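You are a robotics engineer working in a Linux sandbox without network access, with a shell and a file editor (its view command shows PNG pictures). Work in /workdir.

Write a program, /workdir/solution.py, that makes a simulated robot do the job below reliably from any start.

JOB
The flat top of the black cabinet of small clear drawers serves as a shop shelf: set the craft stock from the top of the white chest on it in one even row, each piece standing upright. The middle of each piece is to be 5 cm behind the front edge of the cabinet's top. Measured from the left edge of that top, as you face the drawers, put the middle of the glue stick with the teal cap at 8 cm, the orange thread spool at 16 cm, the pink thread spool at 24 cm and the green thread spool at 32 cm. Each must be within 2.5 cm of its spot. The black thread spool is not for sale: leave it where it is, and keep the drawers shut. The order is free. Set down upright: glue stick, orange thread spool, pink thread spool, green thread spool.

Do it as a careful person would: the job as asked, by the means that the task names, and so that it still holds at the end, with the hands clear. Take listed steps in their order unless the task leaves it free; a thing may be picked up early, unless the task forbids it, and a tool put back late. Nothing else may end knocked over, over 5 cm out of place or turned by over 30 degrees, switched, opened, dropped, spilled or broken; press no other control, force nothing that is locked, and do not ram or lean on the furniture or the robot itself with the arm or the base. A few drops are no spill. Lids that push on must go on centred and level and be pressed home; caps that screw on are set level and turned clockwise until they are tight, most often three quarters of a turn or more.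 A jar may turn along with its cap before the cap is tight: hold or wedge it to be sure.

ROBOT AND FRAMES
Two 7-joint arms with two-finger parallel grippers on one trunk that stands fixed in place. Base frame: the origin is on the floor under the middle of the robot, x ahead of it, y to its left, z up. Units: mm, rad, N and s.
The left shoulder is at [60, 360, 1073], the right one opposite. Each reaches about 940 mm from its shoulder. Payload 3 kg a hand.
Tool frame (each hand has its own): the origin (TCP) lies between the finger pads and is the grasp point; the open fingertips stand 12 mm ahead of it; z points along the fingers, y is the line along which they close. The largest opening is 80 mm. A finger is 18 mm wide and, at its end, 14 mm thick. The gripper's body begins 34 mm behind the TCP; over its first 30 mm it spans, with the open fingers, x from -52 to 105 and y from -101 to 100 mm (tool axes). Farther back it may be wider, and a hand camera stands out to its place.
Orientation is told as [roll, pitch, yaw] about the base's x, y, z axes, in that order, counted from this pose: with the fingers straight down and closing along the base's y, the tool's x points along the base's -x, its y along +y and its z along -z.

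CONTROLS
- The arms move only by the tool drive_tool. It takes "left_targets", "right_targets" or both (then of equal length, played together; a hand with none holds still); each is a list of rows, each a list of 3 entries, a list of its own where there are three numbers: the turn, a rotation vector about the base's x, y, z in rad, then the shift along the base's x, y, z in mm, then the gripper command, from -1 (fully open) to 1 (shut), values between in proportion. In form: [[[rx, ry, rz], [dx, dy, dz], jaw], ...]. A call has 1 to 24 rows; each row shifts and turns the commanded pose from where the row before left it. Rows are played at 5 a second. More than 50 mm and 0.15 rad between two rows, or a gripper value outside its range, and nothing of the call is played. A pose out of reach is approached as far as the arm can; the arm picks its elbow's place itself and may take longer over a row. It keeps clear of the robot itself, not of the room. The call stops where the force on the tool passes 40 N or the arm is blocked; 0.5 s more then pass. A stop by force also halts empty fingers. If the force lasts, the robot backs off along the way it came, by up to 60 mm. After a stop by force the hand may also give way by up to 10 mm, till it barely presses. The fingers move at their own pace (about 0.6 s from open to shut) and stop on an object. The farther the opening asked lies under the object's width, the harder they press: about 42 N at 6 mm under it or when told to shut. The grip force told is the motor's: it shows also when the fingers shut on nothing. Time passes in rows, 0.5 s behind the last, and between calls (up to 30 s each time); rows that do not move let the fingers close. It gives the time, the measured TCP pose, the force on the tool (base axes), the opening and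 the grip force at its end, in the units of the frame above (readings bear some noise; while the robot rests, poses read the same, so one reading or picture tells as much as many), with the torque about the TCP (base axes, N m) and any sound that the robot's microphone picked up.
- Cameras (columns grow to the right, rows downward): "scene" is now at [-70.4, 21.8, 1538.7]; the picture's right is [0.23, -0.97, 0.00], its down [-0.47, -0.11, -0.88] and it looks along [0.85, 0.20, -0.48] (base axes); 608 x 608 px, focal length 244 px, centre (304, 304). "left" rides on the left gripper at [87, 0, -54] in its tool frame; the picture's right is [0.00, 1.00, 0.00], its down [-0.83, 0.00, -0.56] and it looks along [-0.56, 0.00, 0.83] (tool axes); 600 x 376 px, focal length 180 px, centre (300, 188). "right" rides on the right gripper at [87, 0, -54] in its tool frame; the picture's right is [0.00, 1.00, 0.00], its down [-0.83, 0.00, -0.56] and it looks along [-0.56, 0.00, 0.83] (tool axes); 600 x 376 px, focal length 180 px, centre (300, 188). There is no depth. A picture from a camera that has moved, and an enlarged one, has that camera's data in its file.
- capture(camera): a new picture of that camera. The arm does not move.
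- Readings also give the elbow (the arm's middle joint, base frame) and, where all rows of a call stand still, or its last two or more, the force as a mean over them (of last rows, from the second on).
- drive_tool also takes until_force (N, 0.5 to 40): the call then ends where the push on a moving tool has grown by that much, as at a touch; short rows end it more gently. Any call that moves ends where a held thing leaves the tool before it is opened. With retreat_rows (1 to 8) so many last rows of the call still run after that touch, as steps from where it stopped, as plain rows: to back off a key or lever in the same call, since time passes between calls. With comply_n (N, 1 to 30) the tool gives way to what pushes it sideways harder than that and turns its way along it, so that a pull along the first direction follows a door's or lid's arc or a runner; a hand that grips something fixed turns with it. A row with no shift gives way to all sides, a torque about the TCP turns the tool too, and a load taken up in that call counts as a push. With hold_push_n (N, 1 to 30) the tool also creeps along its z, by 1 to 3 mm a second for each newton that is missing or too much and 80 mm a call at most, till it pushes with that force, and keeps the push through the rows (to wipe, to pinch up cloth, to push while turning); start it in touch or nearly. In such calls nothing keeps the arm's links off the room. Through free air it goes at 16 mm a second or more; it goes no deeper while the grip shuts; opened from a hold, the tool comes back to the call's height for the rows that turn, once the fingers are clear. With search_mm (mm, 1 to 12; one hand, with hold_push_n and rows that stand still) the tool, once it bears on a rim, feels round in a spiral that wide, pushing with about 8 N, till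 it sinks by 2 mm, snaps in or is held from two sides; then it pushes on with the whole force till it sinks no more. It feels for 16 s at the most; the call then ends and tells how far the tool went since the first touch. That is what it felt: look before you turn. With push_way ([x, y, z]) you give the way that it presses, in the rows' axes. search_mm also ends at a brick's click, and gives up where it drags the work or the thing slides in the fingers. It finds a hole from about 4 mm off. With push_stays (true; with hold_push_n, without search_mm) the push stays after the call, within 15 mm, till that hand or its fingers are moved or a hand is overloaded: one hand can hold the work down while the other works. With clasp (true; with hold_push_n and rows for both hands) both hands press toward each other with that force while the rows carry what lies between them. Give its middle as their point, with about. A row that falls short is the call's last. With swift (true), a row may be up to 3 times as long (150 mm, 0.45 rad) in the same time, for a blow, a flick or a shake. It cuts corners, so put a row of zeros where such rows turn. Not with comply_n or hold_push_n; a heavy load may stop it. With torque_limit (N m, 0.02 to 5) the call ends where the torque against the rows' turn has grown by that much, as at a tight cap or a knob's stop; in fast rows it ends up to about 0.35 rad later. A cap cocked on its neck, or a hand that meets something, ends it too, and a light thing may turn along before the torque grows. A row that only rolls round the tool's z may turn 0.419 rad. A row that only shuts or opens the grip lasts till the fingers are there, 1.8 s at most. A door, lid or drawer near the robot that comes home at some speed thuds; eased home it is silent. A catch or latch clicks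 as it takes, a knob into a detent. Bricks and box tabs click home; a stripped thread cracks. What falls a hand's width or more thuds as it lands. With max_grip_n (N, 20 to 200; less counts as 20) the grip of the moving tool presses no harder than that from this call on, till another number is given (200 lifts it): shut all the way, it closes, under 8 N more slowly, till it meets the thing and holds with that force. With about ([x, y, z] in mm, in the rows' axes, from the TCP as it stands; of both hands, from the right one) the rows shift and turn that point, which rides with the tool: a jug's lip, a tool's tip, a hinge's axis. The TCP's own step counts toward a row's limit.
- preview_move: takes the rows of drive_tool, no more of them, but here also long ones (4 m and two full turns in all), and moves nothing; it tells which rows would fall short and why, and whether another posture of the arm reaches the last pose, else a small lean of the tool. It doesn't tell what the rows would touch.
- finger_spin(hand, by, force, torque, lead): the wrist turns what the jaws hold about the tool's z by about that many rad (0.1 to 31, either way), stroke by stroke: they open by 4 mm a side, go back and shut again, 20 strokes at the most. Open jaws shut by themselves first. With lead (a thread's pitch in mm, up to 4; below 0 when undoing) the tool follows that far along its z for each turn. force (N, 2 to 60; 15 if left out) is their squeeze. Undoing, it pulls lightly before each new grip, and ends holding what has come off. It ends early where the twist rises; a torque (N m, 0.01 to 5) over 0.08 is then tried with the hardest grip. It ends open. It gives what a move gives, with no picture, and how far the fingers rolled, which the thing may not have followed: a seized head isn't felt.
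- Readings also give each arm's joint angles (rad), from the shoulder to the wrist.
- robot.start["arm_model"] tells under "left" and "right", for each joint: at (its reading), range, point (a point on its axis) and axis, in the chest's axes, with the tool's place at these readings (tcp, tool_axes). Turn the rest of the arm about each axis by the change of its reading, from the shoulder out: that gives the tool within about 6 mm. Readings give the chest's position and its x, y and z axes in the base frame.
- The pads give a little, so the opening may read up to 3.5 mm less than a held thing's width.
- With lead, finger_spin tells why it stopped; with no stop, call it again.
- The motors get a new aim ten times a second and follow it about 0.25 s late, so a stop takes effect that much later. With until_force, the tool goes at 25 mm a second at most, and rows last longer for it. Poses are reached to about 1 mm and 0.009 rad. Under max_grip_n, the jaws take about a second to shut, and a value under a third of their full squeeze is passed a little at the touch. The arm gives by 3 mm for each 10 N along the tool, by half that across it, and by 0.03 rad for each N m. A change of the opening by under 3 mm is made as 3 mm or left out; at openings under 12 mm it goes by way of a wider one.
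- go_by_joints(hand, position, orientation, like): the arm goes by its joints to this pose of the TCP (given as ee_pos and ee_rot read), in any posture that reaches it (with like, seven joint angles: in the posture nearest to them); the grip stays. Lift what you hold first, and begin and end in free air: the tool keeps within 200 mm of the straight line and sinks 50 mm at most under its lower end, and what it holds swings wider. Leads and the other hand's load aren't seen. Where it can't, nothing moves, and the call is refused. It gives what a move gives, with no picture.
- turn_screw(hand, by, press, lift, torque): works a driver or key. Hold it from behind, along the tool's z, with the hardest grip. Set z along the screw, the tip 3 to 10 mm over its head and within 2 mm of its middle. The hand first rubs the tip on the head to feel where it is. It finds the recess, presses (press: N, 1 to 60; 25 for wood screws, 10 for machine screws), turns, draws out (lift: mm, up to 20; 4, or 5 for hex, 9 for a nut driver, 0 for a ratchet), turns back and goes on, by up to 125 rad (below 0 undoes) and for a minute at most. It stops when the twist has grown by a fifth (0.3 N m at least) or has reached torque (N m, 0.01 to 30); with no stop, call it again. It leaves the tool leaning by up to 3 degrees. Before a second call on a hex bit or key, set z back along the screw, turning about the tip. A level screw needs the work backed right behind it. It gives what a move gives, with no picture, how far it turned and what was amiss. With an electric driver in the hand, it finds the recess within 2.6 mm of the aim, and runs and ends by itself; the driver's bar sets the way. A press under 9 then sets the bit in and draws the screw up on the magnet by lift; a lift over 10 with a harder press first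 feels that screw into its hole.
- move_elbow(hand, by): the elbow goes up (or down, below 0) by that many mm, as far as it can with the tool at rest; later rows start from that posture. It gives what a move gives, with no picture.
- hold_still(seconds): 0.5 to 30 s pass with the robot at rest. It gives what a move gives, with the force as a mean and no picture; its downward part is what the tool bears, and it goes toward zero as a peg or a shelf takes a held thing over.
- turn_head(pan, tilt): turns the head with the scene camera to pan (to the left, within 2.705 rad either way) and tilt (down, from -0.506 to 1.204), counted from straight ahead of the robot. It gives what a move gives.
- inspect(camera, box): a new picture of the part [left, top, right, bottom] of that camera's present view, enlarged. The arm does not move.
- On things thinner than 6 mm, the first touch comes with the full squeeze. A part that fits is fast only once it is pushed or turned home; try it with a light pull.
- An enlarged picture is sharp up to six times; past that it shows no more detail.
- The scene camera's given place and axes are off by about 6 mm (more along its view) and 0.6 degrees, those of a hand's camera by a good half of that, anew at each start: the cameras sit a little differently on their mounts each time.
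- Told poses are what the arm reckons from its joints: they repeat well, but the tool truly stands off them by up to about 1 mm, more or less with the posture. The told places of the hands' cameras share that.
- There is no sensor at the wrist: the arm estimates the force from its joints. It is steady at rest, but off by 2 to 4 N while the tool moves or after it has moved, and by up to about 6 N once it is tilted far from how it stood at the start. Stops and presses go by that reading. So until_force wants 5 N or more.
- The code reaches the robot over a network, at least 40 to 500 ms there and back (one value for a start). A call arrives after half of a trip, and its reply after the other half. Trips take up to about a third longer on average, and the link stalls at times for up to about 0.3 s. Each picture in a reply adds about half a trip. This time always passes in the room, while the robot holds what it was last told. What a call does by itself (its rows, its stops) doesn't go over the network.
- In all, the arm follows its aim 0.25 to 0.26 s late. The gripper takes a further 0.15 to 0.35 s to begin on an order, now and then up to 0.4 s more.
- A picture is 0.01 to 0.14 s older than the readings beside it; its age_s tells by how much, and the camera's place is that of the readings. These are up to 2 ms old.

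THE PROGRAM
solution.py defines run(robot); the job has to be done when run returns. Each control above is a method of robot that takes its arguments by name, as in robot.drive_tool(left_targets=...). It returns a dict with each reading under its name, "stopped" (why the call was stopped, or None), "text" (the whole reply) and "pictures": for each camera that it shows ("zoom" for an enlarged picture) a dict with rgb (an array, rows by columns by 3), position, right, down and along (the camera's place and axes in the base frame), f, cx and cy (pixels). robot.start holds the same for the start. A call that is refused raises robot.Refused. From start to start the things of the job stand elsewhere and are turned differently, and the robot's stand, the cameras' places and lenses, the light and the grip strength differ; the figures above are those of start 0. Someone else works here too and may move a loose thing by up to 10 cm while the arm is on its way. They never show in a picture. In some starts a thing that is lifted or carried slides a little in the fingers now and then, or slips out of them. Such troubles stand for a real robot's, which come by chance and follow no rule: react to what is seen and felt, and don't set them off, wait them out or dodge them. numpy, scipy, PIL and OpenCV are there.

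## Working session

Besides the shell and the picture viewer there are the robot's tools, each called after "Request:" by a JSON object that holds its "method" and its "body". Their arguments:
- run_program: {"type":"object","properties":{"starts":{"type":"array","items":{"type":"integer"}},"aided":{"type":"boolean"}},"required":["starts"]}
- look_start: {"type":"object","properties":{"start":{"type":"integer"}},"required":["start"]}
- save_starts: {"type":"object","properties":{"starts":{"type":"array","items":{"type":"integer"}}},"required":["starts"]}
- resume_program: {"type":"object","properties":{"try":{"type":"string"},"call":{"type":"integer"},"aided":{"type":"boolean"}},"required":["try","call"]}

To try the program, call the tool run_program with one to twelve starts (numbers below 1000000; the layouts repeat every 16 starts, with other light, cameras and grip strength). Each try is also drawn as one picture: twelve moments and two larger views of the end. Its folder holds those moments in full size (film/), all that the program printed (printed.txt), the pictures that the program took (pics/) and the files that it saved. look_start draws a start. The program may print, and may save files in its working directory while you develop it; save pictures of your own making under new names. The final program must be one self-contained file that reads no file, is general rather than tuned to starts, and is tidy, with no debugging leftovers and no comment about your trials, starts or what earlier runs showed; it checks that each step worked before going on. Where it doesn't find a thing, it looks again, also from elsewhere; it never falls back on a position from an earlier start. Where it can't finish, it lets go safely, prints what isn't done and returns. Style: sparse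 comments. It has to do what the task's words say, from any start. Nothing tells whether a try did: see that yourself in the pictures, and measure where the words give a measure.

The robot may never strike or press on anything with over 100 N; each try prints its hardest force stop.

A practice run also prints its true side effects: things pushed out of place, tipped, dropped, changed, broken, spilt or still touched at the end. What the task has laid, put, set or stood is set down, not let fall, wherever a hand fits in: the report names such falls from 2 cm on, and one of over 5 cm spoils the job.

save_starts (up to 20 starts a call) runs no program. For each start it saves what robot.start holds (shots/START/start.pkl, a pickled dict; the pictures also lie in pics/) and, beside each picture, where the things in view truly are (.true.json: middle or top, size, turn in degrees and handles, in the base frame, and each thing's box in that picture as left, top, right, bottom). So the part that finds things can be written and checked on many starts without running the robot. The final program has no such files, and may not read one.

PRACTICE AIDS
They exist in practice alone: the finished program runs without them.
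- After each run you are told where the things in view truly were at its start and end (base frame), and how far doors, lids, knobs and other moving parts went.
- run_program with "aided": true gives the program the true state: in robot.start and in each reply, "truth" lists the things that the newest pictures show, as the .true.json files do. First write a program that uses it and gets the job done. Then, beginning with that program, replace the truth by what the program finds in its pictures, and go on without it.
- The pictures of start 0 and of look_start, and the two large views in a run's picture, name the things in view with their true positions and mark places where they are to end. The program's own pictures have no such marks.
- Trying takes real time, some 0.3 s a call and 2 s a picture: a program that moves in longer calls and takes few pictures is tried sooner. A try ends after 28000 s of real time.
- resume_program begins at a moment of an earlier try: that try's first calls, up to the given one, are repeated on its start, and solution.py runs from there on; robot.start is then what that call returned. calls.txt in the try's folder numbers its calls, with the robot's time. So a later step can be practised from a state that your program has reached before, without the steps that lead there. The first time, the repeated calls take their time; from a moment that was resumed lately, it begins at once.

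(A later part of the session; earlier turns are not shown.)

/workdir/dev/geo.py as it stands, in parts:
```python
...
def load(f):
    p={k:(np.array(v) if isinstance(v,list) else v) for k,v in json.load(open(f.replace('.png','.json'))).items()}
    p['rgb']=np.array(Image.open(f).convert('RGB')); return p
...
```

View /workdir/runs/041_start77/film.png

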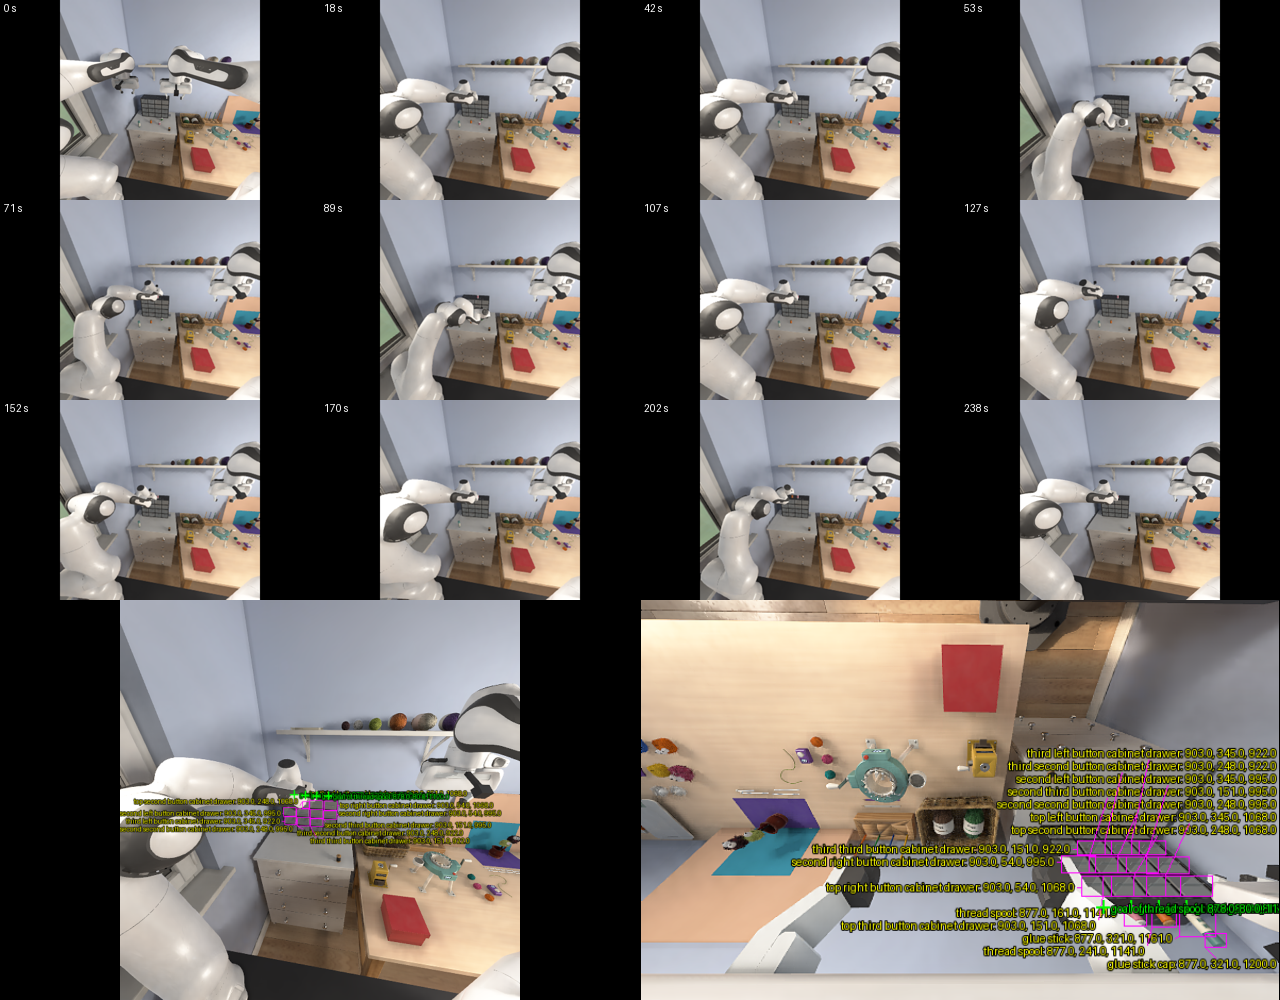

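```bash
cd /workdir; python3 - <<'E'
import glob
from PIL import Image, ImageDraw
ims=[]
for s in range(75,85):
    Z=sorted(glob.glob(f'runs/041_start{s}/pics/*_zoom.png'),key=lambda f:int(f.split('/')[-1].split('_')[0]))
    cand=Z[-5:]
    import json
    f=[z for z in cand if json.load(open(z[:-3]+'json'))['position'][2]>1300][0 if s==77 else -1] if s!=77 else Z[-3]
    im=Image.open(f).convert('RGB'); im.thumbnail((400,250)); c=Image.new('RGB',(400,250)); c.paste(im,(0,0)); ImageDraw.Draw(c).text((4,4),str(s),fill=(255,255,0)); ims.append(c)
W=Image.new('RGB',(1600,750))
for i,m in enumerate(ims): W.paste(m,(i%4*400,i//4*250))
W.save('dev/m.png')
E
sed -n 28,48p runs/041_start77/calls.txt | tr '\n' ';'; cmp solution.py runs/041_start84/solution.py && echo "solution.py is the version that ran"; grep -n "open(\|truth\|pickle\|dbg\|start [0-9]" solution.py
```

```text
28 47.9 s capture;29 50.3 s drive_tool;30 50.4 s capture;31 52.6 s drive_tool;32 53.1 s preview_move;33 56.4 s drive_tool;34 59.6 s drive_tool;35 59.7 s capture;36 62.0 s drive_tool;37 62.0 s capture;38 65.1 s drive_tool;39 65.9 s drive_tool;40 66.0 s capture;41 67.6 s drive_tool;42 69.0 s drive_tool;43 71.1 s drive_tool;44 71.2 s capture;45 72.1 s drive_tool;46 73.6 s drive_tool;47 74.5 s move_elbow;48 76.9 s drive_tool;solution.py is the version that ran
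```

View /workdir/dev/m.png

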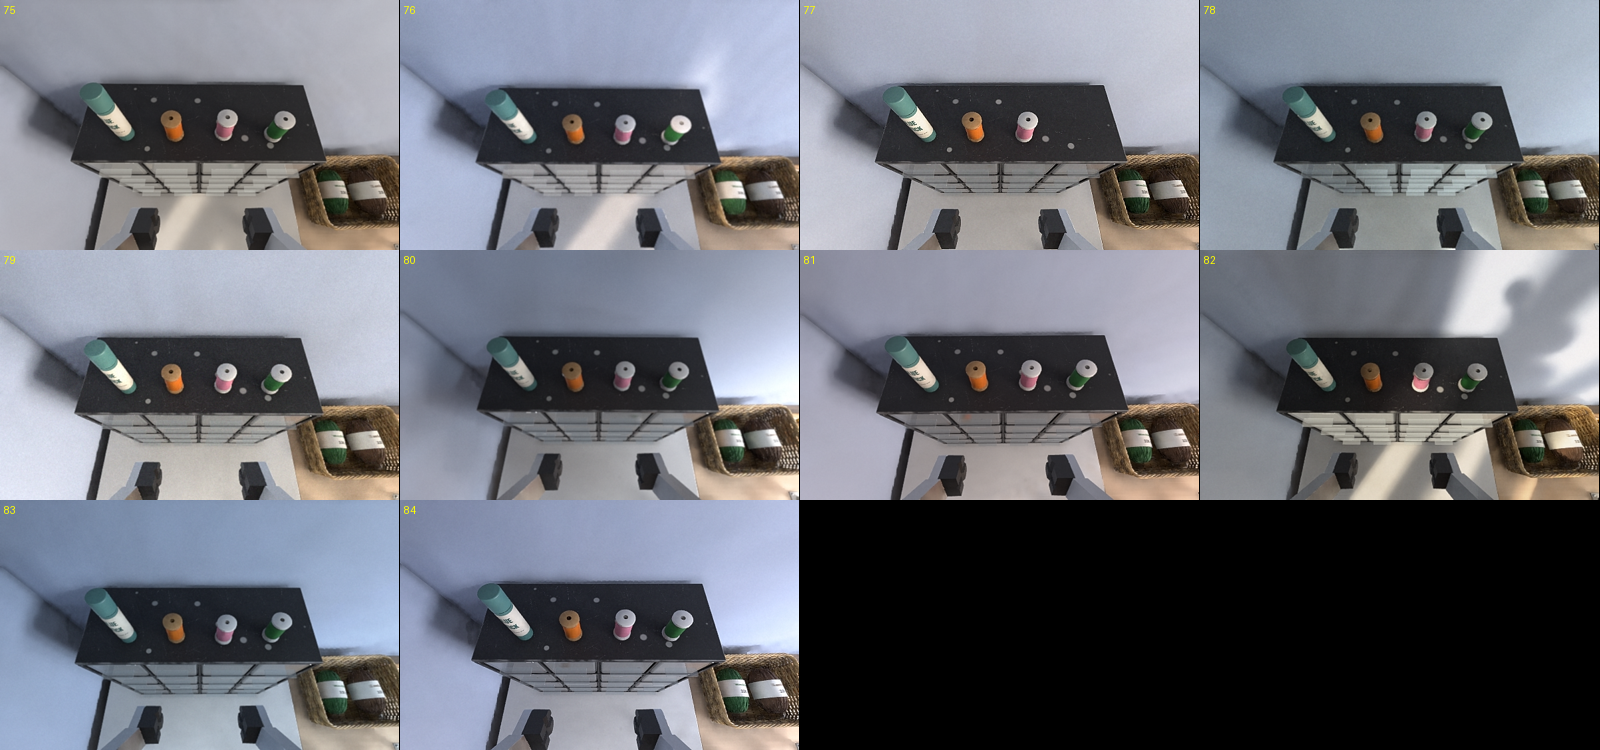

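```bash
cd /workdir; grep -n hold_still runs/041_start83/calls.txt runs/041_start77/calls.txt; python3 - <<'E'
import glob,json
from PIL import Image, ImageDraw
ims=[]
for s in (83,77):
    Z=sorted(glob.glob(f'runs/041_start{s}/pics/*_zoom.png'),key=lambda f:int(f.split('/')[-1].split('_')[0]))
    for f in Z[5:8]:
        im=Image.open(f).convert('RGB'); im.thumbnail((480,300)); c=Image.new('RGB',(480,300)); c.paste(im,(0,0)); ImageDraw.Draw(c).text((4,4),f'{s} {f.split("/")[-1]}',fill=(255,255,0)); ims.append(c)
W=Image.new('RGB',(1440,600))
for i,m in enumerate(ims): W.paste(m,(i%3*480,i//3*300))
W.save('dev/m.png')
E
```

```text
runs/041_start83/calls.txt:34:34 63.6 s hold_still
runs/041_start77/calls.txt:63:63 102.0 s hold_still
```

View /workdir/dev/m.png

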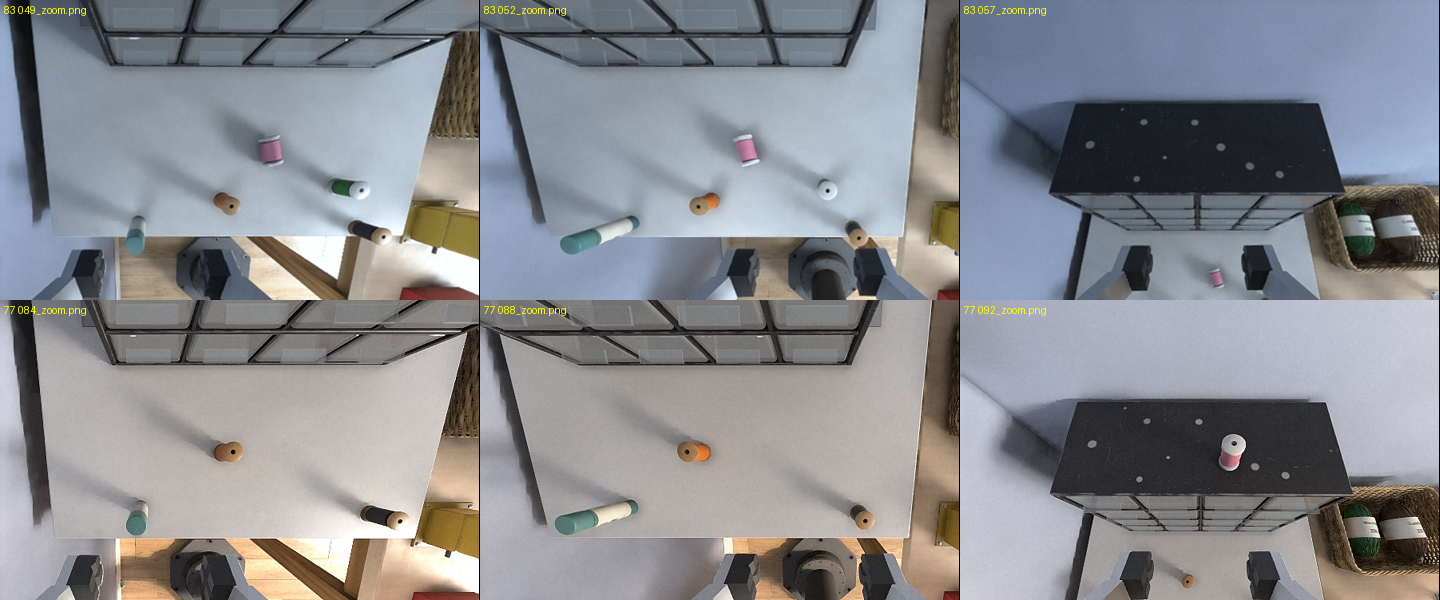

